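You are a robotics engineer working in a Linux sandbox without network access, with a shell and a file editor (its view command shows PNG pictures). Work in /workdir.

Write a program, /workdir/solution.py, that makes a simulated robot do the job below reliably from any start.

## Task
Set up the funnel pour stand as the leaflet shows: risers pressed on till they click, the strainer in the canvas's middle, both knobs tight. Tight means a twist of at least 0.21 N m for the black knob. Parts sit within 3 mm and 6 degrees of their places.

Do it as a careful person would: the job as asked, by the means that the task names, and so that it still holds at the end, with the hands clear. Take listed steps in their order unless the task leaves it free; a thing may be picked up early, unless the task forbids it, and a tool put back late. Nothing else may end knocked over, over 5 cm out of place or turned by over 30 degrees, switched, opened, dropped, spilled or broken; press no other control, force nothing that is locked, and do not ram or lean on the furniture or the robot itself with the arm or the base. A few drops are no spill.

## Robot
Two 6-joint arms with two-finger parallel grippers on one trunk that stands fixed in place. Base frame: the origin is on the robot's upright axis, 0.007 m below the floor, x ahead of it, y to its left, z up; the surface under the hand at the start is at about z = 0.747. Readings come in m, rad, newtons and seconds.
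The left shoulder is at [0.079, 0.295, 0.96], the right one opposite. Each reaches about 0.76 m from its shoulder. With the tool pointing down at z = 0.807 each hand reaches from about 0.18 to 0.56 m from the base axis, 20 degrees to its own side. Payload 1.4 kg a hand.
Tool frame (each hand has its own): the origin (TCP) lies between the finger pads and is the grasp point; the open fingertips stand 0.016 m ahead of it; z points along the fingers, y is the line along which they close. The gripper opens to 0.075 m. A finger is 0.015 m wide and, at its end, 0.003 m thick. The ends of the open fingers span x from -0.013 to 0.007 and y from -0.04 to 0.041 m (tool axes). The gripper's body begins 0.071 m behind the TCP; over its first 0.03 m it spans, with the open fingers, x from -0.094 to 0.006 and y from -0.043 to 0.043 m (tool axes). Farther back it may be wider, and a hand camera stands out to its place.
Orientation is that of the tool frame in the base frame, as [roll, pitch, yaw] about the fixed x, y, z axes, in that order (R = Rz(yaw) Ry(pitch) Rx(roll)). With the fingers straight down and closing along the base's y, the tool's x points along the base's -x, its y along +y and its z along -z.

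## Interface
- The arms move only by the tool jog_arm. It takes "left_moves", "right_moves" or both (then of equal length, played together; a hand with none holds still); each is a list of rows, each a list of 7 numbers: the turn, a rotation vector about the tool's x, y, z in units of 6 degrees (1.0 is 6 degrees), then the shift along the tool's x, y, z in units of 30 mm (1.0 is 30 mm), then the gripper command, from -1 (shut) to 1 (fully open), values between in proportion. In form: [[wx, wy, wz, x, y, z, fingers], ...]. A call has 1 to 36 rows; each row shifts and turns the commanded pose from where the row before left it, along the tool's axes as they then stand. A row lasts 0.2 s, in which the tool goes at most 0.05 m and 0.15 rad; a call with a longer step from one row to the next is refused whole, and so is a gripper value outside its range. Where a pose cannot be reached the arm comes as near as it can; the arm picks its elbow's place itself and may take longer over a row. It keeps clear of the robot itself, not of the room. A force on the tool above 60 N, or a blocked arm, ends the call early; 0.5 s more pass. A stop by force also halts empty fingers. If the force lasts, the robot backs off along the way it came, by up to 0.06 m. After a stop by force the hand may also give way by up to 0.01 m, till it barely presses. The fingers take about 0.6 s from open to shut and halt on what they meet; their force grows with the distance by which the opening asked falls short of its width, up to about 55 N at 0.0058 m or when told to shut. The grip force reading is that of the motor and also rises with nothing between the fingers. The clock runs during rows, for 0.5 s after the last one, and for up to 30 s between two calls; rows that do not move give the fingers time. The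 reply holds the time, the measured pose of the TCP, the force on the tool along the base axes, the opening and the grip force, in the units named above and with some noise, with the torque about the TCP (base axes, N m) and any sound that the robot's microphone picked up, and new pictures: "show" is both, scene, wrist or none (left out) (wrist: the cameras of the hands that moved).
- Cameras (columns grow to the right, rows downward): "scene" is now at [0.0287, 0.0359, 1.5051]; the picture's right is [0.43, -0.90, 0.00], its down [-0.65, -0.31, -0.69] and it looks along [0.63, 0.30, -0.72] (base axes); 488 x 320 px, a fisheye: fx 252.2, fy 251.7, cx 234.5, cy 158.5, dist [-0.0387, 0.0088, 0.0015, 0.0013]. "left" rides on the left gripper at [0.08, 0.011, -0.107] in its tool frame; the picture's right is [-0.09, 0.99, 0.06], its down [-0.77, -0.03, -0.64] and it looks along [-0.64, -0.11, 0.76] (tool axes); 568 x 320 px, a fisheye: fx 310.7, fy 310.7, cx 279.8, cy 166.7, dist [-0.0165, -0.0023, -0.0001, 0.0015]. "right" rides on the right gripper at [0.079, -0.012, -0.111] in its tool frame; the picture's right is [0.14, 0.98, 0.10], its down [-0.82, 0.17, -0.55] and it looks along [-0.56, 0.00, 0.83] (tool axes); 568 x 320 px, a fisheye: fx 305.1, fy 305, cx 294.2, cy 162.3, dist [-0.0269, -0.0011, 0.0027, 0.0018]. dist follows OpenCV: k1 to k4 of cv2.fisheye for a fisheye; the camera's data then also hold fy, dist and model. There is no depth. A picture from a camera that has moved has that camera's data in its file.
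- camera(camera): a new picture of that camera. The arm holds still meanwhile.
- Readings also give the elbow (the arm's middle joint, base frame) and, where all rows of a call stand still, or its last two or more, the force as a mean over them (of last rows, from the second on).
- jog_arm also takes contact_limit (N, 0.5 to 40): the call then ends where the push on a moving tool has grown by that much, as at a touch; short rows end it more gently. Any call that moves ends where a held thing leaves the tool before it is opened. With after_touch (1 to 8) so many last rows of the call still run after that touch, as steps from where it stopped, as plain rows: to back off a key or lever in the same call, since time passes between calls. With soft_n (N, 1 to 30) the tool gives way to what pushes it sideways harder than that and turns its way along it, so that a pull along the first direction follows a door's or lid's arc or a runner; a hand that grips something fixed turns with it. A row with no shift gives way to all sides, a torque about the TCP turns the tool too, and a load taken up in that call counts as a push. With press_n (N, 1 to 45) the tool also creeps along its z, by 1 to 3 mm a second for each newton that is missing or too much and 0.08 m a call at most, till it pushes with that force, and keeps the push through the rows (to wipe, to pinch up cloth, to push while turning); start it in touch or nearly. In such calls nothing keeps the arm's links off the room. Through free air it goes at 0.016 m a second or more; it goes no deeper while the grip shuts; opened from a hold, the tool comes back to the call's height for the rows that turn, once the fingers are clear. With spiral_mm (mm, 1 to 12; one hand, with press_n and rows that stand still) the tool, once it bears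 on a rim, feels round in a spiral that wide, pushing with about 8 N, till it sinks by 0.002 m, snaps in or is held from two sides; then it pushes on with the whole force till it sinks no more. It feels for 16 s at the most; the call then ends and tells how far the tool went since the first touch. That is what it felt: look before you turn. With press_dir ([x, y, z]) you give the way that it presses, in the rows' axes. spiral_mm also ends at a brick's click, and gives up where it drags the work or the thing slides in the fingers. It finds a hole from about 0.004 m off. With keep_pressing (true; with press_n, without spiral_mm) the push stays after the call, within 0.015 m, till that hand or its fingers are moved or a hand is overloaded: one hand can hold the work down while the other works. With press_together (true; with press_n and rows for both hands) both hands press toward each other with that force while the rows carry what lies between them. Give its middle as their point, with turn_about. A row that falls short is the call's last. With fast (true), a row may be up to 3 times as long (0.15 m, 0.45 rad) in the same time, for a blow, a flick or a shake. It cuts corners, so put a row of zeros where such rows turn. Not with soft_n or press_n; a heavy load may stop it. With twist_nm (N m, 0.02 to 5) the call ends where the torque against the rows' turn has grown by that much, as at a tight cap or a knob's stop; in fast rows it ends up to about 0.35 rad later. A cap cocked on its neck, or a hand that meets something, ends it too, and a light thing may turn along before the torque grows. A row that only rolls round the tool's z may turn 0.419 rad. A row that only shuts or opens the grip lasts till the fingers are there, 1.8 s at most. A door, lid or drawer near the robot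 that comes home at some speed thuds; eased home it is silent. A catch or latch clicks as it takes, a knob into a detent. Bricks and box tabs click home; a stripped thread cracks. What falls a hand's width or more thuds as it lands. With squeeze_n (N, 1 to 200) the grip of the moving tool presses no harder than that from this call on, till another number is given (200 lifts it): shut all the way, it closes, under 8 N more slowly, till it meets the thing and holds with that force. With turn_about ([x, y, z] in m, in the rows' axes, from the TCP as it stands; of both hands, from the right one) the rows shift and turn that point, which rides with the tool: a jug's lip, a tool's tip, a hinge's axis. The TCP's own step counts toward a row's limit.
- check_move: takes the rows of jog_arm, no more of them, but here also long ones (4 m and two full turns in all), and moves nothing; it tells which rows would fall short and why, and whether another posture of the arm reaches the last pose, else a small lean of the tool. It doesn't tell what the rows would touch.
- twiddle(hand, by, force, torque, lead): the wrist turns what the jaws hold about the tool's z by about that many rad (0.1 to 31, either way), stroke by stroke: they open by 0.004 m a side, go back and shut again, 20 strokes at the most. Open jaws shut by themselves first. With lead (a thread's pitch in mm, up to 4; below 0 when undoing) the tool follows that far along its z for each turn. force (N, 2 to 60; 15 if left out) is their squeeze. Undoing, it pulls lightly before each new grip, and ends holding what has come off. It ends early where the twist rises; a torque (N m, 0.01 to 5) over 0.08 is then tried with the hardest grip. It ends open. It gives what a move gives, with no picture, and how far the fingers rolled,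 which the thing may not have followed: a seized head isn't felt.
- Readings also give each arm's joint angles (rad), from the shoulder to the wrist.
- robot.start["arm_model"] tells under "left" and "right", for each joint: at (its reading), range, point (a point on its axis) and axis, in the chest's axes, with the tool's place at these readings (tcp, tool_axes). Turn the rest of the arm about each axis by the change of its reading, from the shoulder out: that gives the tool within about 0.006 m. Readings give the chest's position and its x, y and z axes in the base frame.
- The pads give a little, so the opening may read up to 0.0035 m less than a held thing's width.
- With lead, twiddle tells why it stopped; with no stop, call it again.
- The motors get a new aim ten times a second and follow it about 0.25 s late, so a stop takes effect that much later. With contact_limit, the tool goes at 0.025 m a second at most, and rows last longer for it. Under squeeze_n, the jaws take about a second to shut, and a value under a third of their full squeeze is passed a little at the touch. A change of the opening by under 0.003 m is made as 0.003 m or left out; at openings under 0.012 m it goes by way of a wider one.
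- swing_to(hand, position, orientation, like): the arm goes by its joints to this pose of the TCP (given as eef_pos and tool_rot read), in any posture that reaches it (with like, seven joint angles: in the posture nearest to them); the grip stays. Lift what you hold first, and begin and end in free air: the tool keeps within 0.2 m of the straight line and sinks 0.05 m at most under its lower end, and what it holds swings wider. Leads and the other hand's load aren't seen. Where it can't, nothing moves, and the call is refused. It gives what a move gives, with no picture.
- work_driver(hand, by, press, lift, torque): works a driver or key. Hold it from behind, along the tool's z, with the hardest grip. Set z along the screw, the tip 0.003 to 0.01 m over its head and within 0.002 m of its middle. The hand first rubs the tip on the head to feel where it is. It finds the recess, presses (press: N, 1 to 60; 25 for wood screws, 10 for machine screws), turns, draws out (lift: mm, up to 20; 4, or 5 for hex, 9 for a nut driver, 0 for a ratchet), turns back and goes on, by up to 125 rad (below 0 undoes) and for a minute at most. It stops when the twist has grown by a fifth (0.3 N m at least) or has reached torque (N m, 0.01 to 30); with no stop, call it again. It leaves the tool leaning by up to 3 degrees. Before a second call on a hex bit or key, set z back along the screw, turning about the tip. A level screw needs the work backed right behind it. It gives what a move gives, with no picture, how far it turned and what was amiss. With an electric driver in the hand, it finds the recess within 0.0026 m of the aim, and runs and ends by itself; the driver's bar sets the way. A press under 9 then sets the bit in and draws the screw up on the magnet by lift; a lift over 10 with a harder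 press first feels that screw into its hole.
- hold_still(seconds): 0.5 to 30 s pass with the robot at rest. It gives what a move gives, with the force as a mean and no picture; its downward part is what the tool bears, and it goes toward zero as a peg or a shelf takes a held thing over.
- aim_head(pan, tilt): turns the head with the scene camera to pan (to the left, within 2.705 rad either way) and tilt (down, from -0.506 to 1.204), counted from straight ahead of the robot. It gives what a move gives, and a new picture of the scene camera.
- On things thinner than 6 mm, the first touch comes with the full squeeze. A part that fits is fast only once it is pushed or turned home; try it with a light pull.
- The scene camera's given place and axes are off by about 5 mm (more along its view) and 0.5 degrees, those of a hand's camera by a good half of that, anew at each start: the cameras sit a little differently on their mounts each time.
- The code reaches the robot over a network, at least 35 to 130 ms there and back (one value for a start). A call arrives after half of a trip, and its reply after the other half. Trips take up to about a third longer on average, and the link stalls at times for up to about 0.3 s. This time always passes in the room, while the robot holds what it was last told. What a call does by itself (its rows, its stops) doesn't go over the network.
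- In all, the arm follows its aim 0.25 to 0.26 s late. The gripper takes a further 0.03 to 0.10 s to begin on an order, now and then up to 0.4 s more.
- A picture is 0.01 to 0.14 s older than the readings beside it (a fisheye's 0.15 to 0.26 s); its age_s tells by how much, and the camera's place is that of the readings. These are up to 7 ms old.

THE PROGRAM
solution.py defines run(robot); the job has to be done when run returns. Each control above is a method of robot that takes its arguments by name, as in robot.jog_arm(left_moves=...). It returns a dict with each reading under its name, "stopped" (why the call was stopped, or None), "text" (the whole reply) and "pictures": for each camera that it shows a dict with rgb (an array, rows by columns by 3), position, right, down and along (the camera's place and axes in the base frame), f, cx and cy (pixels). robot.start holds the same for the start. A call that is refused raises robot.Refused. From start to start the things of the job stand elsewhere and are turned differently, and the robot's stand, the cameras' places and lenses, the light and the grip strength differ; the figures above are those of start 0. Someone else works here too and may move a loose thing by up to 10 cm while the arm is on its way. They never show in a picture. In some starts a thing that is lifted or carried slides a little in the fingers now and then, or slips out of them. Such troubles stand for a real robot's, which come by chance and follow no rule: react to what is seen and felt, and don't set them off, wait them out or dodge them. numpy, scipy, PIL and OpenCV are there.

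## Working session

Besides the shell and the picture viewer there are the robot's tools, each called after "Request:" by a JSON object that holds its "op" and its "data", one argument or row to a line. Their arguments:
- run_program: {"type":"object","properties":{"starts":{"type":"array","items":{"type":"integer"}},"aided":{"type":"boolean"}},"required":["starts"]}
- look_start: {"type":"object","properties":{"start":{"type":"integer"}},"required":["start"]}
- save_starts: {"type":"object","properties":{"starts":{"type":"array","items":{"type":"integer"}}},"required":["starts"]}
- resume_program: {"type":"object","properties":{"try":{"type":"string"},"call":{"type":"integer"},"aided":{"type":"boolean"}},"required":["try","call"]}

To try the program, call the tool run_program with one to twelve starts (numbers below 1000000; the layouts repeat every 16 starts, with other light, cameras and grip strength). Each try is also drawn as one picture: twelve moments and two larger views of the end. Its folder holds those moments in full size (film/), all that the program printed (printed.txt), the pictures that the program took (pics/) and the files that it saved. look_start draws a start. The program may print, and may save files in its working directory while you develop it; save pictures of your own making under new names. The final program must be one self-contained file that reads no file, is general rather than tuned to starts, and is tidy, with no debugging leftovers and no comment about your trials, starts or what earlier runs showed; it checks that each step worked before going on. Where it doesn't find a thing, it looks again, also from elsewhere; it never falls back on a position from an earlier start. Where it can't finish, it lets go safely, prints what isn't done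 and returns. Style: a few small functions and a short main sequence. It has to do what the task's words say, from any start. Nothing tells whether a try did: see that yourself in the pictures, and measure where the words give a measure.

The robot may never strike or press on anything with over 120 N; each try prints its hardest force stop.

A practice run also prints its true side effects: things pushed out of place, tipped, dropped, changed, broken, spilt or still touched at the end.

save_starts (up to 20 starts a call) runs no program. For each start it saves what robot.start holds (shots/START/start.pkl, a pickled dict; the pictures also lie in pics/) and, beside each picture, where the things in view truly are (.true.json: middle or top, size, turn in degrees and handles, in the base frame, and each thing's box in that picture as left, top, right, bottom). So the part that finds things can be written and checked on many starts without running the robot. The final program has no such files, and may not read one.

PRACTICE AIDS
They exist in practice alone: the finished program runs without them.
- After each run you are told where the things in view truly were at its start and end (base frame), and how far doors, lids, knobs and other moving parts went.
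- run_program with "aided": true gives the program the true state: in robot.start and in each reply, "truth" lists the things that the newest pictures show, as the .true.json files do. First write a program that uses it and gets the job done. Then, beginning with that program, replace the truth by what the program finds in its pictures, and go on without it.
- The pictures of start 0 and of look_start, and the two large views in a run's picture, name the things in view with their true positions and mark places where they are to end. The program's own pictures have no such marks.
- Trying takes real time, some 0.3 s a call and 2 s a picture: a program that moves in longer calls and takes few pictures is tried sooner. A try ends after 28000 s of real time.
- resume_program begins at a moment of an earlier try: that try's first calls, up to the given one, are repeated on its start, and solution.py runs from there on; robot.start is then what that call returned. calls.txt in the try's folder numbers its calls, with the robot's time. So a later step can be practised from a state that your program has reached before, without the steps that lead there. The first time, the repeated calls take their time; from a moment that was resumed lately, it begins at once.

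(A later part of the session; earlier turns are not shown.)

```bash
cd /workdir && grep -n "^def \|^class \|^    def " solution.py | head -300; cat /tmp/t.py
```

```text
24:def unit(v):
28:def shift(*offset):
34:def turn(rotvec):
40:def spin(axis, angles):
48:def rotvec(T):
55:def frame(x, y, z, origin=(0, 0, 0)):
59:def apply(T, points):
63:def nudged(T, step):
70:def gap(A, B):
75:def nearest(poses, T):
79:def heading(T):
84:def angle(a, b):
90:def box(x, y, z):
96:def ring(radius, z, x=0.0, y=0.0, sides=24):
101:def hole(radius, z, facing=Z, **where):
106:def lathe(*profile, **where):
110:class Shape:
113:    def __init__(self, pieces, marks=(), shells=(), step=4.0, bold=1):
139:    def distance(self, points):
143:    def bottom(self, pose):
146:    def hides(self, points, eye, grow=-0.3 * MM):
155:    def facing(self, eye):
159:    def outline(self, eye):
165:def hidden(obstacles, points, eye):
174:def distance(obstacles, points, reach):
185:def clearance(balls, obstacles, reach, floor=0.0):
191:def joined(parts, shells=()):
204:def gradients(rgb):
209:def edginess(gx, gy, nx, ny):
216:def tint(rgb):
222:class View:
225:    def __init__(self, picture):
235:    def pixels(self, local):
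240:    def project(self, points):
243:    def rays(self, pixels):
250:    def sample(self, image, pixels):
255:    def shows(self, points):
261:    def outline(self, shape, pose):
269:    def edginess(self, pixels, normals):
274:class Edges:
277:    def __init__(self, view, shape, pose, reach):
288:    def travel(self, local_pose):
291:    def match(self, travel, width):
299:def fit(views, shape, pose, slack, prior=None, widths=(5, 2.5, 1.3)):
322:def slide(view, shape, pose, reach, count=1):
341:def likeness(view, colour, table, points):
351:def sweep(view, shape, poses, span, coloured):
379:def search(view, thing, centre, span):
400:def stud_first(view, thing, pose):
402:    def evidence(pose):
414:def best_of(fits):
418:def track(view, shape, pose, slack, reach, spread=(0, 0, 0, 0, 0, 0)):
455:def hand_blockers(tool, width):
459:def finger_outline(width):
463:def links(side, q):
473:def joint_angles(side, tool):
489:def strain(q):
497:def grips(points, tilts, depth, leans=(0,)):
503:def lying(tilt, height, middle):
508:def prised(dip):
514:class Kind:
517:    def __init__(self, shape, sides, rests=(UPRIGHT,), grips=None, squeeze=200):
525:    def width(self, grips):
607:class Failure(Exception):
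611:class Trouble(Failure):
615:class Arm:
618:    def __init__(self, robot, name, bench):
627:    def note(self, reply):
639:    def frames(self, q):
642:    def joints(self, tool):
646:    def tool(self):
650:    def body(self):
654:    def other(self):
658:    def away(self):
661:    def levers(self, q, point=(-0.044, 0, -0.12)):
666:    def drag(self, q):
672:    def balls(self, q, opening, load=np.zeros((0, 4))):
680:    def effort(self, tools, opening, ignore=None, headroom=-BERTH):
692:    def jog(self, aims, openings=None, **options):
709:    def ramp(self, aim, opening, **options):
714:    def relax(self):
722:    def follow(self, path, pace=0.035, **options):
742:    def move(self, tool, pace=0.02, **options):
748:    def way_to(self, goal, shyness=0.1, target=None):
769:    def travel(self, goal, target=None):
778:    def eased(self, tool, pivot):
783:    def trim(self, tool, near=NEAR):
800:    def settle(self, tool, near=NEAR):
803:    def touch(self, tool, below, up=Z):
816:    def push(self, base, force=0.0):
824:    def outward(self, point):
827:    def grip(self, opening, squeeze=200):
831:    def look(self, *hints):
845:    def outlooks(self, point, far, slant=0.0, penalty=lambda sights: 0):
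864:class Thing:
865:    def __init__(self, name, kind, colour):
872:    def centre(self):
876:class Bench:
879:    def __init__(self, robot):
887:    def holder(self):
891:    def placed(self):
894:    def stand(self, *shells):
898:    def named(self, name):
901:    def obstacles(self, *ignored):
904:    def wobbly(self, *ignored):
908:    def cover(self, *ignored):
911:    def move(self, thing, pose):
919:    def level(self, point):
925:    def exposure(self, points):
931:    def search(self, view, thing, middle, span):
940:    def use(self, arm):
947:    def look_down(self, y):
953:    def look_at(self, point, far, choice=0):
967:def survey(bench, things):
982:def survey_stand(bench):
995:def review(bench, view, thing):
1011:def hunt(bench, thing, choice):
1023:def locate(bench, thing, rounds=3, sure=SURE):
1046:def sight_pan(bench, view):
1052:def calibrate(bench):
1057:    def misfit(x):
1088:def take_stock(bench):
1133:def handholds(arm, thing, pose, turns, grips, upright=2.0, sways=()):
1148:def blindness(kind, grips):
1156:def misuse(kind, grips):
1162:def awkwardness(bench, thing):
1168:def pinches(bench, thing):
1177:def overreach(thing):
1182:def too_far(bench, thing):
1189:def free_spots(bench, thing):
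1203:def plan(bench, thing, goal):
1205:    def both(poses, turns, **options):
1242:def refit(arm, thing, reach):
1243:    def behind_cover(sink):
1259:def feel_table(arm, thing, approach, view):
1268:def pick(arm, thing, grip, grasp):
1292:def rake(bench, thing):
1294:    def drawn(tools):
1319:def let_go(arm):
1328:def set_down(arm, pose):
1336:def find_stand(bench, view, wide):
1344:def watch(arm, thing, slant, penalty):
1358:def watch_held(arm):
1360:    def penalty(sights):
1368:def swivelled(hold, angle):
1372:def find_held(arm, view, swivel):
1381:def sight(arm, wide=False):
1385:    def cross_in(view, pan, part, doubt):
1414:def over(arm, seat, height=0.0):
1419:def off_seat(arm, seat):
1424:def line_up(arm, seat, height):
1437:def tap(arm, seat, offset=(0, 0, 0)):
1443:def is_seated(bench, thing, seat):
1472:def feel_in(arm, seat, rim, taps=TAPS):
1489:def take_by_nub(arm, pose):
1500:def press_riser(arm, seat):
1521:def lay_canvas(arm, seat):
1523:    def tilted(tilt, pull=0.0):
1526:    def ease(goal, pace, wider=0.0):
1548:def stand_strainer(arm, seat):
1558:def stand_post(arm, seat):
1560:    def foot(lean, slide, height):
1576:def lay_bridge(arm, seat):
1578:    def swung(rise, swing=0, along=0):
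1600:def takes_bridge_along(arm, seat):
1615:def stroke_arc(arm, knob, seat):
1623:def wind(arm, arc, enough=np.inf):
1653:def screw_knob(arm, seat):
1671:def tighten_first_knob(bench):
1693:def frame_sway(bench, view):
1703:def straighten_frame(arm):
1717:def hang_funnel(arm, seat):
1737:def bring(bench, thing, seat):
1757:def recover(bench, put_back):
1772:def choose(bench, name, troublesome):
1779:def install(bench, name, seat, fasten):
1800:def finish_knobs(bench):
1811:def run(robot):
exec(open('/workdir/dev/simbase.py').read())
def upto(s,name,k=0):
    b=mkbench(s)
    for n,seat in seats(b):
        if n==name:
            if not k: return b,[t for t in b.named(n) if not t.placed][0],seat
            k-=1
        t=[t for t in b.named(n) if not t.placed][0];t.pose=b.pan.pose@seat;t.placed=True
def case(s):
    if s==11: b,t,seat=upto(11,'bridge');t.pose=shift(.189,.128,b.table)@spin(Z,104*DEG)
    else: b,t,seat=upto(7,'knob',1);t.pose=shift(.638,-.37,b.table)@spin(Z,-105*DEG)
    for a in b.arms: a.q=a.parked
    b.setbacks=1;return b,t,seat
if sys.argv[1:]:
  for s in 11,7:
    b,t,seat=case(s);kind=t.kind
    print(s,'awk',awkwardness(b,t),'pinches',len(pinches(b,t)),'table',b.table)
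    G=shift(3.5*MM*(s==11)*Z)@kind.grips
    for a in b.arms:
        print(a.name,'take',handholds(a,t,t.pose,kind.spins,G)[0])
        print('  put',handholds(a,t,b.pan.pose@seat,kind.spins,G,sways=kind.sways)[0]+blindness(kind,G))
        if s==11:
          for sp in kind.spins:
            T=t.pose@sp@G;q=a.joints(T);print('  strain',strain(q));print('  effort',a.effort(T,.06,t));print('  low',((T[:,2]@[-.04,0,-.08,1]-b.table)*1000).round())
    t.badly_held=awkwardness(b,t)>20
    try: print(too_far(b,t),plan(b,t,b.pan.pose@seat)[::4])
    except Trouble as e: print(e)
  print(b.named('funnel stand')[0].pose if b.named('funnel stand') else [x.name for x in b.things])
```

```bash
cd /workdir && sed -n 425,965p solution.py
```

```text
# ---------------------------------------------------------------- the robot's shape and joints

FINGER_OUTLINE = np.array([(6.0, 23.1, -63), (8.2, 22.3, -52.7), (7.6, 6.35, -12.9), (7.4, 1.8, 13.4),
                           (5.5, 0.05, 16.85), (-7.15, -0.45, 13.3), (-41.7, 1.2, -27.4)])
FINGER_TIP = np.array([(7, 0, 16), (7, 2, 16), (-7, 0, 15), (-7, 2, 15), (7, 2, -65), (7, 14, -65), (-74, 2, -65)])
FINGER_ROOT = np.array([(7.5, 1, -12), (7.5, 6, -12), (8, 23, -53), (8, 23, -70), (8, 3, -70), (-40, 3, -70)])
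FINGERS = {side: Shape([piece * [1, side, 1] for piece in (FINGER_TIP, FINGER_ROOT)]) for side in (1, -1)}
SLIDE = Shape([box((-94, -18), 58, (-90, -60)), box((-20, 8), (-60, 0), (-80, -61))])
LINKS = [Shape([box((-100, -20), 40, (-30, 270))], step=1000), Shape([box((-80, 36), 38, (-36, 110))], step=1000),
         Shape([box((-80, -8), 36, (-200, -80)), box((0, 100), 30, (-136, -95))], step=1000), Shape([box(36, 40, (0, 300))], step=1000)]

# Balls (x, y, z, radius) that fill the moving parts, for keeping clear of things.
FINGER_BALLS = MM * np.array([(5, 1, 14, 2), (-5, 1, 13, 2), (3.5, 1, 4, 3.5), (-11, 1, 4, 3.5), (2, 2, -8, 5),
                              (-10, 2, -8, 5), (-20, 2, -8, 5), (0, 5, -22, 7), (-16, 4, -22, 6), (-31, 3, -22, 6),
                              (-2, 8, -38, 10), (-24, 7, -38, 9), (-44, 4, -38, 8), (-4, 12, -56, 12),
                              (-30, 11, -56, 11), (-58, 9, -56, 10), (-84, 6, -66, 10)])
HAND_BALLS = MM * np.array([(x, y, -80, 15) for x in (-79, -44, -9) for y in (-31, 0, 31)]
                           + [(x, y, -70, 10) for x in (-84, -56, -28, -2) for y in (-49, 49)]
                           + [(-44, 0, z, 31) for z in (-110, -140, -170)]
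                           + [(20, 0, -105, 14), (50, 0, -110, 14), (84, -12, -118, 16), (84, 12, -118, 16)])
WRIST_BALLS = MM * np.array([(0, 0, 0, 36), (-20, 0, 40, 34), (-45, 0, 74, 34)])
FOREARM_BALLS = MM * np.array([(-60, 0, z, 33) for z in (60, 110, 160, 205)])
UPPER_ARM_BALLS = MM * np.array([(0, 0, z, 38) for z in (155, 210, 264)])
TRUNK = Shape([box(172, 430, (700, 856))] + [lathe((85, 850), (85, 990), x=60, y=y, sides=12) for y in (-300, 300)], step=1000)

JOINT_LOW = np.array([-2.583, -1.535, 0.3, -1.535, 0.035, -2.059])
JOINT_HIGH = np.array([3.019, 2.059, 3.054, 1.535, 3.106, 2.059])
UPRIGHT, DOWN = np.eye(4), turn(np.pi * Y)


def hand_blockers(tool, width):
    return [(SLIDE, tool)] + [(FINGERS[side], tool @ shift(side * width / 2 * Y)) for side in FINGERS]


def finger_outline(width):
    return Shape([], [((FINGER_OUTLINE + width / MM / 2 * Y) * [1, side, 1], X) for side in (1, -1)], step=2)


def links(side, q):
    """The poses of forearm, wrist, tool and upper arm at joint angles q, for the right (side 1) or left (-1) arm."""
    q = np.moveaxis(q, -1, 0)
    shoulder = shift(0.06, -0.3 * side, 0.96) @ spin(Z, side * q[0]) @ shift(0.02 * X) @ spin(Y, q[1])
    forearm = shoulder @ shift(0.264 * Z) @ spin(Y, q[2])
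    wrist = forearm @ shift(-0.06, 0, 0.245) @ spin(Y, q[3])
    roll = wrist @ shift(0.074 * Z) @ spin(X, side * (q[4] - np.pi / 2)) @ spin(Z, side * q[5])
    return forearm, wrist, roll @ shift(0.044, 0, 0.1663), shoulder


def joint_angles(side, tool):
    """The inverse of links. A pose out of reach gives an elbow angle below its limit."""
    R = tool[..., :3, :3]
    x, y, z = np.moveaxis(tool[..., :3, 3] - R @ [0.044, 0, 0.1663] - [0.06, -0.3 * side, 0.96], -1, 0)
    bearing = np.arctan2(y, x)
    R = spin(Z, -bearing)[..., :3, :3] @ R
    pitch = np.arctan2(R[..., 0, 2], R[..., 2, 2]) % (2 * np.pi)
    yaw, roll = -np.arcsin(R[..., 1, 2].clip(-1, 1)), np.arctan2(R[..., 1, 0], R[..., 1, 1])
    out, up = np.hypot(x, y) - 0.02 - 0.074 * np.sin(pitch), z - 0.074 * np.cos(pitch)
    upper, fore = 0.264, np.hypot(0.06, 0.245)
    bend = np.arccos(((out ** 2 + up ** 2 - upper ** 2 - fore ** 2) / (2 * upper * fore)).clip(-1, 1))
    shoulder = np.arctan2(out, up) - np.arctan2(fore * np.sin(bend), upper + fore * np.cos(bend))
    elbow = bend + np.arctan2(0.06, 0.245)
    return np.stack([side * bearing, shoulder, elbow, pitch - shoulder - elbow, np.pi / 2 + side * yaw, side * roll], -1)


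def strain(q):
    """A cost that grows as joints near their limits."""
    room = np.minimum(q - JOINT_LOW, JOINT_HIGH - q)
    return np.where(room.min(axis=-1) > 0.05, np.maximum([0.25, 0.25, 0.7, 0.25, 0.25, 0.25] - room, 0) ** 2 @ [40, 40, 14, 40, 40, 40], np.inf)


# ---------------------------------------------------------------- the kit

def grips(points, tilts, depth, leans=(0,)):
    """Tool poses in a part's frame that close along its y on a point, depth ahead of the TCP."""
    return np.array([shift(np.array(point) * MM) @ spin(X, lean * DEG) @ spin(Y, tilt * DEG) @ DOWN @ shift(-depth * MM * Z)
                     for point in points for lean in leans for tilt in tilts])


def lying(tilt, height, middle):
    """A resting pose: the part's axis tilted, with the point at `middle` along it at `height`."""
    return shift(height * MM * Z) @ spin(Y, tilt * DEG) @ shift(-middle * MM * Z)


def prised(dip):
    """The pose of a canvas in shut fingers that dip, against a level one that prises them apart."""
    tip = np.array([CANVAS_BITE - 75, 0, 17]) * MM
    return shift(tip) @ spin(Y, dip) @ shift(-tip - (CANVAS_BITE * np.sin(dip) + 17 * (np.cos(dip) - 1)) / 2 * MM * Z)


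class Kind:
    """What is known of a sort of thing. `sides` counts its equal turns about its own z."""

    def __init__(self, shape, sides, rests=(UPRIGHT,), grips=None, squeeze=200):
        self.shape, self.sides, self.grips, self.squeeze = shape, sides, grips, squeeze
        self.spare, self.weight, self.foot = 0.016, 0.0, np.zeros(3)
        self.play = np.array([2 * MM, 0.7 * MM, 2 * MM, 0.015, 0.06, 0.015])
        self.spins = self.turns = spin(Z, np.arange(sides) * 2 * np.pi / sides)
        self.rests, self.steady, self.drops, self.swivel, self.sways = rests, rests[:1], self.spins, 0, []
        self.body = self.detail = shape

    def width(self, grips):
        return np.ptp(apply(inv(grips), self.shape.corners)[..., 1], axis=-1)


ROUND = 24
PAN_FLOOR, POST_LENGTH, SPAN, PEG = 8.5, 126.0, 125.0, 42.0
PAN_FITTINGS = ([box((s * SPAN - 17, s * SPAN + 17), 17, (PAN_FLOOR, 34)) for s in (-1, 1)]
                + [lathe((4.05, PAN_FLOOR), (4.05, 18.2), x=a * PEG, y=b * PEG, sides=12) for a in (-1, 1) for b in (-1, 1)]
                + [box(60, (-95.4, -90.3), (11.6, 20))])
SOCKET_MOUTHS = [hole(14.55, 34, x=s * SPAN, sides=4) for s in (-1, 1)]
PAN_RIM = np.vstack([lathe((10, 0), (12, 17), (11, 19), x=a * 142.3, y=b * 82.8, sides=16) for a in (-1, 1) for b in (-1, 1)])
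PAN_DETAIL = Shape(PAN_FITTINGS, SOCKET_MOUTHS, step=3)
PAN_BODY = Shape([*PAN_FITTINGS, box(155, 95, (0, PAN_FLOOR))]
                 + [box(*span, (0, 20)) * [s, s, 1] for s in (-1, 1) for span in ((155, (89, 95)), ((149, 155), 95))])
PAN = Kind(Shape(PAN_FITTINGS, SOCKET_MOUTHS, [PAN_RIM], step=8), 1)
STAND = Kind(Shape([box(100, 30, (0, 4)), box(100, 22, (4, 36))], [hole(10, 36, x=x) for x in (-70, 0, 70)], step=8, bold=2), 2)
LEAFLET = Kind(Shape([np.array([(x, y, z) for y in (-210, 210) for x, z in ((-67, 0), (67, 265), (67, 0))], float)], step=12), 1)
REST = Kind(Shape([box(35, 35, (0, 50))], step=6), 4)
TRESTLE = Kind(Shape([box(84, 6, (0, 14))] + [box((x - 6, x + 6), 30, (0, 14)) for x in (-90, 90)], step=8), 2)

RISER = Kind(Shape([lathe((15, 0), (15, 30)), lathe((6.7, 30), (6.7, 36.5), (3.8, 39))], [hole(4.5, 0, -Z)]), ROUND,
             [lying(90, 15, 19.5), UPRIGHT, lying(141, 17.6, 19.5)],
             np.concatenate([grips([(0, 0, 18)], np.arange(-135, 136, 7.5), 7), shift(19.5 * MM * Z) @ spin(X, [-np.pi / 2, np.pi / 2]) @ shift(-8 * MM * Z)]))
KNOB = Kind(Shape([lathe((15.8, 5), (15.8, 16), sides=8), lathe((9, 0), (9, 5))], [hole(4.1, 16), hole(4.1, 0, -Z)]), 8,
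            [UPRIGHT], grips([(0, 0, 11.5)], np.arange(-67.5, 46, 7.5), 9.5), 30)
STRAINER = Kind(Shape([lathe((18.6, 0), (25.8, 24.5))]), ROUND,
                [UPRIGHT], grips([(0, 0, 24)], np.arange(-60, 53, 7.5), 5), 7)
FUNNEL = Kind(Shape([lathe((3.8, 0), (8.9, 16), (8.9, 25)), lathe((12.4, 25), (12.4, 27), (23, 51), (23, 66))]), ROUND,
              [UPRIGHT, lying(71, 14.3, 33), lying(180, 33, 33)], grips([(0, 0, 58)], np.arange(-120, 121, 7.5), 4), 30)
POST = Kind(Shape([box(9.6, 9.6, (0, POST_LENGTH)), lathe((3.7, POST_LENGTH), (3.6, 142), sides=12)], step=6), 4,
            [lying(90, 10, 71)], np.concatenate([grips([(0, 0, 65), (0, 0, 90), (0, 0, 112)], np.arange(-130, 131, 5), 10.5),
                                              grips([(0, 0, 20), (0, 0, 40)], (-115, -90, -65, 65, 90, 115), 10.5)]))
BRIDGE = Kind(Shape([box(145, 17.8, (0, 10))], [hole(4.5, 10, x=x) for x in (-SPAN, SPAN)]
                    + [hole(9.6, 10, x=x) for x in (-56, 0, 56)], step=8, bold=3), 2,
              [shift(14 * MM * Z), UPRIGHT], np.concatenate([grips([(-66, 0, 6)], np.arange(-45, 31, 7.5), 11),
                                                             grips([(-66, 0, 6)], np.arange(-30, -7, 7.5), 11, (-10, 10, -16, 16))]))
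CANVAS_BITE = 23  # by which the fingertips reach over the canvas's edge; any deeper, they would wedge its rest in the frame
CANVAS_EDGE = [shift((CANVAS_BITE - 91) * MM, y * MM, 8.5 * MM) @ spin(Z, yaw * DEG) @ spin(Y, np.pi / 2) @ spin(Z, roll * DEG)
               for y in (-10, 0, 10) for yaw in range(-30, 31, 15) for roll in (-90, 90)]
CANVAS = Kind(Shape([box(75, 75, (0, 17))], step=8), 4, [shift(36 * MM * Z)], np.array(CANVAS_EDGE), 30)
CANVAS.spins = np.array([side @ prised(dip * DEG) for side in CANVAS.spins for dip in (15, 20, 25, 30, 35)])
CANVAS.spare, BRIDGE.foot = 0.028, -SPAN * MM * X
RISER.drops, KNOB.drops = (np.array([side @ shift(abs(tilt) * 0.25 * MM * Z) @ spin(Y, tilt * DEG)
                                     for side in kind.spins for tilt in (0, -15, 15, -22.5, 22.5)]) for kind in (RISER, KNOB))
KNOB.grips = np.concatenate([KNOB.grips, spin(Z, np.pi / 8) @ grips([(0, 0, 12)], (-37.5, -42, -48), 11)])
KNOB.sways, BRIDGE.sways = spin(Z, [-0.4, -0.86]), [shift(BRIDGE.foot + 0.024 * Z) @ spin(Y, -0.1) @ shift(-BRIDGE.foot)]
PAN.body, PAN.detail, FUNNEL.detail = PAN_BODY, PAN_DETAIL, Shape(FUNNEL.shape.pieces, [hole(21.5, 66)])
POST.weight, BRIDGE.weight, CANVAS.weight = 1.2, 0.6, 0.6
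POST.play = BRIDGE.play = POST.play * [0.6, 0.5, 0.6, 0.5, 0.1, 0.5]
FUNNEL.play = FUNNEL.play * [1, 1.5, 1, 3, 1.5, 3]
POST.swivel = BRIDGE.swivel = CANVAS.swivel = FUNNEL.swivel = 9
RISER.steady, FUNNEL.steady, BRIDGE.steady, CANVAS.steady = RISER.rests[:2], FUNNEL.rests[1:2], [], []

# Colours: the lowest and highest redness, yellowness and brightness against the table.
WHITE, BLACK = ((-0.1, -0.1, -0.5), (0.16, 0.24, 2)), ((-0.1, -0.15, -3), (0.16, 0.2, -0.5))
YELLOW, WOOD = ((0.05, 0.8, -0.6), (0.4, 4, 2)), ((0.1, 0.2, -1.0), (0.6, 1.4, 0.5))
PINK, PURPLE = ((0.45, -0.2, -0.5), (1.1, 0.3, 1)), ((0.45, -1.2, -3), (2.0, -0.05, -0.3))
TEAL, PALE = ((-2.5, -1.2, -3), (-0.5, -0.1, 0.2)), ((-0.1, -0.1, -0.95), (0.25, 0.36, 2))
KIT = [("leaflet", LEAFLET, WHITE), ("drip pan", PAN, WHITE), ("canvas", CANVAS, WHITE), ("bridge", BRIDGE, WOOD),
       ("funnel stand", STAND, WOOD), ("strainer", STRAINER, PINK), ("purple funnel", FUNNEL, PURPLE),
       ("teal funnel", FUNNEL, TEAL), *[("riser", RISER, YELLOW)] * 4, *[("post", POST, WHITE)] * 2,
       ("white funnel", FUNNEL, PALE), *[("knob", KNOB, BLACK)] * 2]


# ---------------------------------------------------------------- the arms

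OPEN = 0.075
FRICTION = np.array([6.5, 6, 7, 9, 11, 11]) / 1000  # rad by which a joint's command leads before it moves
LOAD_FRICTION, DROOP = np.array([(0, 46, 32, 60, 60, 0), (0, 10, 27, 0, 0, 0)]) / 1000  # the same, per metre of gravity's lever
PLAY = np.array([3.5, 2.1, 0.6, 1.4, 2.5, 1.5]) / 1000  # rad by which a motor leads its link
STIFFNESS = np.array([80, 80, 80, 10, 10, 10])  # N m per rad of lead
FINENESS = np.array([10, 10, 10, 1, 1, 1])  # of the tool's readings, against those of the joints
NEAR = np.array([0.8 * MM, 0.8 * MM, 2.2 * MM, 0.025, 0.025, 0.012])  # how far off the tool counts as there
BERTH, HEADROOM = 0.035, 0.1  # where it can, the hand keeps so far from what tips easily, and so high over the table
STRETCHED = 0.56  # with its elbow any straighter, the arm can't make fine moves
LONGEST_LEAD = 0.228  # by which the commanded pose may lie off the tool
# The hand is lifted by the shoulder, by the elbow, or by both while it swings off to its own side.
RAISES = np.array([(0, -0.1, 0, 0.1, 0, 0), (0, 0, -0.12, 0.12, 0, 0), (-0.09, -0.04, -0.03, 0.07, 0, 0)])
OUTLOOKS = np.array([spin(Z, yaw * DEG) @ spin(X, lean * DEG) @ spin(Y, tilt * DEG) @ DOWN
                     for yaw in range(0, 360, 15) for tilt in range(-30, 46, 15) for lean in range(-60, 61, 20)])


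class Failure(Exception):
    """The job can't be finished."""


class Trouble(Failure):
    """A step didn't work; the part's job starts over from a fresh look."""


class Arm:
    """One arm. Joint angles q are as its motors read them; tool poses are where the tool truly is."""

    def __init__(self, robot, name, bench):
        self.robot, self.name, self.bench = robot, name, bench
        self.side = 1 if name == "right" else -1
        self.error, self.q, self.held, self.hold = np.zeros(9), np.zeros(6), None, None
        self.note(robot.start)
        self.aim, self.opening, self.view = self.motors, OPEN, View(robot.start["pictures"][name])
        self.parked = joint_angles(self.side, shift(0.16, -0.54 * self.side, 1.0) @ spin(Z, -1.1 * self.side) @ DOWN)
        self.mount = self.given_mount = inv(self.reading) @ self.view.pose

    def note(self, reply):
        self.reply, self.width = reply, reply[self.name + "_gripper_width"]
        self.bench.clicked |= "snap" in reply["text"]
        roll, pitch, yaw = reply[self.name + "_tool_rot"]
        self.reading = shift(reply[self.name + "_eef_pos"]) @ spin(Z, yaw) @ spin(Y, pitch) @ spin(X, roll)
        coarse = np.delete(reply[self.name + "_joint angles"], 2)
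        slope = self.levers(coarse, (0, 0, 0)) * FINENESS
        self.motors = coarse + np.linalg.solve(slope @ slope.T + np.eye(6), slope @ (gap(links(self.side, coarse)[2], self.reading) * FINENESS))
        self.q = self.q.clip(self.motors - PLAY, self.motors + PLAY)
        if self.held:
            self.held.pose = self.tool @ self.hold

    def frames(self, q):
        return [shift(self.error[6:]) @ link for link in links(self.side, q + self.error[:6])]

    def joints(self, tool):
        return joint_angles(self.side, shift(-self.error[6:]) @ tool) - self.error[:6]

    @property
    def tool(self):
        return self.frames(self.q)[2]

    @property
    def body(self):
        return hand_blockers(self.tool, self.width) + list(zip(LINKS, self.frames(self.q)))

    @property
    def other(self):
        return self.bench.arms[self.side > 0]
< truncated lines 233-271 >
..., *aims]))[2], openings or [self.opening] * len(aims)
        rows = [np.r_[rotvec(step) / (6 * DEG), step[:3, 3] / 0.03, 2 * opening / OPEN - 1].round(9).tolist()
                for step, opening in zip(inv(poses[:-1]) @ poses[1:], openings)]
        self.aim, self.opening = aims[-1], openings[-1]
        for first in range(0, len(rows), 36):
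            self.note(self.robot.jog_arm(**{self.name + "_moves": rows[first:first + 36]}, show="none", **options))
            if self.reply["stopped"]:
                why, self.aim = self.reply["stopped"], self.motors
                self.relax()
                raise Trouble(why)
            if "out of reach" in self.reply["text"]:
                self.relax()
                break
        return self.reply

    def ramp(self, aim, opening, **options):
        """Brings the command to these joint angles, then sets the fingers."""
        aims = np.linspace(self.aim, aim, 2 + int(abs(aim - self.aim).max() / 0.03))[1:]
        self.jog([*aims, aim], [self.opening] * len(aims) + [opening], **options)

    def relax(self):
        """Puts the commanded pose where the tool is."""
        with suppress(self.robot.Refused):
            aim, turned = self.motors, Rotation.from_matrix(self.reading[:3, :3]).as_euler("xyz")
            self.note(self.robot.swing_to(hand=self.name, position=self.reading[:3, 3].tolist(), orientation=turned.tolist(),
                                          like=np.insert(self.q, 2, 0).tolist()))
            self.aim = aim

    def follow(self, path, pace=0.035, **options):
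        """Moves through joint angles, at pace metres a row, with each joint's command leading by its friction and load."""
        aims, here = [self.aim], self.q
        friction, sag = self.drag(here)
        lead = (self.aim - here - sag).clip(-friction - 0.035, friction + 0.035) / friction
        for goal in path:
            sense = np.sign(goal - here) * (abs(goal - here) > 0.0012)
            lead += sense * np.maximum(1 - sense * lead, 0) * np.where(sense * lead > 0.5, 0.4, 1)
            lead[2] *= 1 if sense[2] else 0.5
            for q in np.linspace(here, goal, 2 + int(abs(goal - here).max() / 0.05)):
                friction, sag = self.drag(q)
                aims.append(q + lead * friction + sag)
            here = goal
        aims, self.q = np.array(aims), [self.q, *path][-2]
        poses = links(self.side, aims)[2]
        steps = np.array([gap(a, b) for a, b in zip(poses, poses[1:])])
        along = np.r_[0, np.cumsum(np.maximum(norm(steps[:, :3], axis=1) / pace, norm(steps[:, 3:], axis=1) / min(0.13, 10 * pace)) + 1e-9)]
        marks = along[-1] - np.r_[np.arange(1.0, along[-1])[::-1], 0.4, 0.1, 0, 0]
        return self.jog(np.column_stack([np.interp(marks, along, joint) for joint in aims.T]), **options)

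    def move(self, tool, pace=0.02, **options):
        """Moves the tool in a straight line."""
        step = gap(self.tool, tool)
        parts = np.linspace(0, 1, 2 + int(norm(step[:3]) / 0.03 + norm(step[3:]) / 0.2))[1:]
        return self.follow([self.joints(nudged(self.tool, step * part)) for part in parts], pace, **options)

    def way_to(self, goal, shyness=0.1, target=None):
        """The cost and the stops of a way to joint angles that keeps clear of everything, and the load over the table; shyness is of the other arm."""
        bench, load, other = self.bench, np.zeros((0, 4)), self.other.body
        if self.held:
            points = self.held.kind.shape.points
            load = np.insert(apply(self.hold, points[::1 + len(points) // 60]), 3, 2 * MM, axis=1)
        least, best = np.inf, None
        for (up, down), rise in itertools.product(sorted(itertools.product((0, 1, 2, 3, 5, 7), repeat=2), key=sum), RAISES):
            if 0.02 * (up + down) < least:
                vias = [(q + k * rise).clip(JOINT_LOW + 0.04, JOINT_HIGH - 0.04) for q, k in ((self.q, up), (goal, down)) if k]
                path = [self.q, *vias, goal]
                q = np.vstack([np.linspace(a, b, 2 + int(abs(b - a).max() / 0.03))[1:] for a, b in zip(path, path[1:])])
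                balls = self.balls(q, max(self.width, self.opening), load)
                room, apart, berth, height = (clearance(balls, *among).min(axis=1)[:-1] for among in (
                    (bench.obstacles(self.held), 0.05), (other, 0.09), (bench.wobbly(self.held, target), 0.07), ([], HEADROOM, bench.table)))
                risk = np.exp(-np.min([room, apart, berth - BERTH / 2, height], axis=0) / 0.007)
                risk += bench.exposure(balls[0][:, -len(load):].mean(axis=1)[:-1]) if self.held else 0
                cost = 0.02 * (up + down) + (risk + shyness * (1 - apart / 0.09) ** 3 + 0.15 * (1 - height / HEADROOM)).sum()
                least, best = min((least, best), (cost, path[1:]), key=lambda way: way[0])
        return least, best

    def travel(self, goal, target=None):
        """Goes to joint angles, which may be close to a target thing; where the other arm bars the way, gives it a wider berth."""
        self.bench.latest = self
        for shyness in 0.1, 2, 30:
            self.follow(self.way_to(goal, shyness, target)[1])
            self.relax()
            if abs(self.q - goal).max() < 0.15:
                return

    def eased(self, tool, pivot):
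        """The tool's pose, leant about a pivot just so far that the elbow isn't stretched."""
        leant = shift(pivot) @ spin(np.cross(self.outward(pivot), Z), np.linspace(0, 0.1, 51)) @ shift(-pivot) @ tool
        return leant[(self.joints(leant[:-1])[:, 2] < STRETCHED).sum()]

    def trim(self, tool, near=NEAR):
        """A small move. The big joints go in jerks, so the wrist stands in for them where it can. Tells whether the tool was there already."""
        point = apply(self.hold, self.held.kind.foot) if self.held else 0.01 * Z
        tool = self.eased(tool, apply(tool, point)) if self.held else tool
        miss, slope = gap(self.tool @ shift(point), tool @ shift(point)) / near, self.levers(self.q, point) / near
        if abs(miss).max() < 1:
            return True
        for used in (0, 0, 0), (0, 1, 0), (0, 1, 1), (1, 0, 0), (1, 1, 0):
            weighted = slope * np.r_[used, 1, 1, 1][:, None] * [3, 3, 1, 1, 1, 1]
            step = np.linalg.lstsq(weighted.T, miss * [3, 3, 1, 1, 1, 1], rcond=1e-4)[0]
            if abs(miss - step @ slope).max() < 0.9 and abs(step).max() < 0.08:
                self.follow([self.q + step], 0.02)
                break
        else:
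            self.move(tool)
        return False

    def settle(self, tool, near=NEAR):
        return any(self.trim(tool, near) for _ in range(9))

    def touch(self, tool, below, up=Z):
        """Lowers the tool toward a pose, and so far below it, till it bears on something. Returns its height over the pose."""
        heights = [np.inf] * 8
        for _ in range(40):
            heights.append(self.tool[2, 3] - tool[2, 3])
            friction, sag = self.drag(self.q)
            load = (self.aim - self.q - sag - 1.7 * friction)[1]
            slow, stuck = np.subtract([heights[-4], heights[-9]], heights[-1]) < 1.5 * MM
            if heights[-1] < -below or stuck or load > (-0.002 if slow else 0.01):
                break
            self.trim(shift((heights[-1] - 4 * MM) * up) @ tool, NEAR * [1, 1, 0.5, 2, 2, 2])
        return heights[-1]

    def push(self, base, force=0.0):
        """Pushes the held part down, from joint angles base. Far out, the arm only finds the force by leaning outward too."""
        for slant in np.arange(0, 0.5, 0.02):
            aim = base + self.levers(base, self.hold[:3, 3])[:, :3] @ (slant * self.outward(self.reading[:3, 3]) - Z) * force / STIFFNESS
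            if norm(gap(self.reading, links(self.side, aim)[2])[:3]) < LONGEST_LEAD:
                break
        self.ramp(aim, self.opening)

    def outward(self, point):
        return unit((point - [0.06, -0.3 * self.side, 0]) * [1, 1, 0])

    def grip(self, opening, squeeze=200):
        """Sets the fingers. The joints' leads are taken off, lest the arm creep on meanwhile."""
        self.ramp(self.motors + self.drag(self.q)[1], min(opening, OPEN), squeeze_n=squeeze)

    def look(self, *hints):
        """A picture from the hand's camera; it also tells how a held part sits in the fingers. Hints are other holds to try."""
        view = View(self.robot.camera(camera=self.name)["pictures"][self.name])
        if self.held and self.held.kind is not CANVAS:
            kind, view.pose, view.blockers = self.held.kind, self.mount, hand_blockers(np.eye(4), self.width)
            hold, score = track(view, kind.detail, self.hold, kind.play, 20)
            if score < 0.5:
                spread = 0, 0, 0.007, 0, 2.5 * kind.play[4], 0
                slid, other = best_of(track(view, kind.detail, guess, kind.play, 20, spread) for guess in (self.hold, *hints))
                hold = slid if other > score + 0.1 else hold
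            self.hold, self.held.pose = hold, self.tool @ hold
        view.pose, view.blockers = self.tool @ self.mount, hand_blockers(self.tool, self.width) + self.other.body
        return view

    def outlooks(self, point, far, slant=0.0, penalty=lambda sights: 0):
        """Joint angles from which the camera sees a point beyond the fingertips, with a cost for each, the best first."""
        sight = unit(0.03 * Z - self.mount[:3, 3])
        tools = np.concatenate([shift(point) @ OUTLOOKS @ shift(-self.mount[:3, 3] - k * far * sight) for k in (1, 1.3, 1.7)])
        q, sights = self.joints(tools), tools[:, :3, :3] @ sight
        cost = np.repeat([0, 0.8, 2], len(OUTLOOKS)) + 0.15 * abs(q - self.q).max(axis=1)
        cost += (2 + 16 * slant) * (np.arccos(-sights[:, 2]) - slant) ** 2 + penalty(sights)
        best = np.argsort(cost + strain(q))[:600]
        cost = cost[best] + self.effort(shift(-0.02 * Z) @ tools[best], OPEN, None, HEADROOM - BERTH - 0.02) / 2 + strain(q[best]) / 2
        order = np.argsort(cost)[:np.isfinite(cost).sum()]
        return q[best][order], cost[order]


# ---------------------------------------------------------------- the bench

FOUND, SURE = 0.32, 0.45  # the lowest scores that count as a sighting, and as a sure one
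FLOORS = {PAN: PAN_FLOOR * MM, CANVAS: 17 * MM}


class Thing:
    def __init__(self, name, kind, colour):
        self.name, self.kind, self.colour = name, kind, colour
        self.pose = self.origin = None
        self.seen = self.placed = self.perched = self.badly_held = False
        self.wound, self.twists = 0.0, []

    @property
    def centre(self):
        return apply(self.pose, self.kind.shape.centre)


class Bench:
    """The table, what is on it and the two arms that work there."""

    def __init__(self, robot):
        self.robot, self.table, self.top, self.head_error = robot, 0.74, None, np.eye(4)
        self.things = [Thing(*entry) for entry in KIT]
        self.pan, = self.named("drip pan")
        self.setbacks, self.clicked, self.latest, self.loose_knob, self.doubts = 0, False, None, None, []
        self.arms = [Arm(robot, name, self) for name in ("right", "left")]

    @property
    def holder(self):
        return next((arm for arm in self.arms if arm.held), None)

    @property
    def placed(self):
        return [thing for thing in self.things if thing.placed]

    def stand(self, *shells):
        """The pan's fittings and all that is placed on them, as one shape."""
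        return joined([(thing.kind.detail, inv(self.pan.pose) @ thing.pose) for thing in self.placed], shells)

    def named(self, name):
        return [thing for thing in self.things if thing.name == name]

    def obstacles(self, *ignored):
        return [(TRUNK, UPRIGHT)] + [(t.kind.body, t.pose) for t in self.things if t not in ignored and t.pose is not None]

    def wobbly(self, *ignored):
        """The funnels that stand on their spouts."""
        return [(shape, pose) for shape, pose in self.obstacles(*ignored, *self.placed) if shape is FUNNEL.body and pose[2, 2] > 0.9]

    def cover(self, *ignored):
        return self.obstacles(*ignored, *self.named("support"))

    def move(self, thing, pose):
        """Notes a thing's new pose; the pan and what is placed on it go together."""
        if thing.placed:
            step = pose @ inv(thing.pose)
            for other in self.things:
                other.pose = step @ other.pose if other.placed else other.pose
        thing.pose = pose

    def level(self, point):
        """The height of what lies under a point: the table, the pan's floor or the canvas on its risers."""
        floors = [t.pose[2, 3] + FLOORS[t.kind] for t in self.things if t.placed and t.kind in FLOORS
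                  and (abs(apply(inv(t.pose), point)[:2]) < t.kind.shape.half[:2]).all()]
        return max(floors, default=self.table)

    def exposure(self, points):
        """A cost for carrying a part to points high over the table, or outside the part of it that is known."""
        sides = ConvexHull(self.top).equations
        outside = (points[:, :2] @ sides[:, :2].T + sides[:, 2] - 0.02).max(axis=1, initial=0)
        return 3 * outside + 0.5 * np.maximum(points[:, 2] - self.table - 0.2, 0)

    def search(self, view, thing, middle, span):
        view.others = self.cover(thing)
        level = self.table if max(span) > 0.15 else self.level(middle)
        score, pose = search(view, thing, np.r_[middle[:2], level], span)
        if pose is not None:
            pose = stud_first(view, thing, pose)
            pose[2, 3] += max(level - thing.kind.shape.bottom(pose), 0)
        return score, pose

    def use(self, arm):
        """Gets every other arm out of the way; the one that came last goes first."""
        for other in sorted(self.arms, key=lambda other: other is not self.latest):
            if other is not arm and not other.away:
                other.travel(other.parked)
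        return arm

    def look_down(self, y):
        """The head's picture of the table around a line straight ahead, y to the left."""
        view = View(self.robot.aim_head(pan=1.8 * y, tilt=1.0)["pictures"]["scene"])
        view.pose, view.blockers = self.head_error @ view.pose, [(TRUNK, shift(-0.012 * X)), *self.arms[0].body, *self.arms[1].body]
        return view

    def look_at(self, point, far, choice=0):
        """A hand's picture of a point; each choice looks from another side."""
        options = [(cost + 2 * arm.away, arm, q)
                   for arm in self.arms for q, cost in zip(*arm.outlooks(point, far, (0.4, 0.55, 0.1)[choice]))]
        if not options:
            raise Trouble("no hand can look there")
        for _ in range(choice + 1):
            _, arm, q = min(options, key=lambda option: option[0])
            options = [option for option in options if option[1] is not arm or norm(option[2] - q) > 1.0] or options
        arm.opening = arm.opening if arm.held else OPEN
        self.use(arm).travel(q)
        return arm.look()
```

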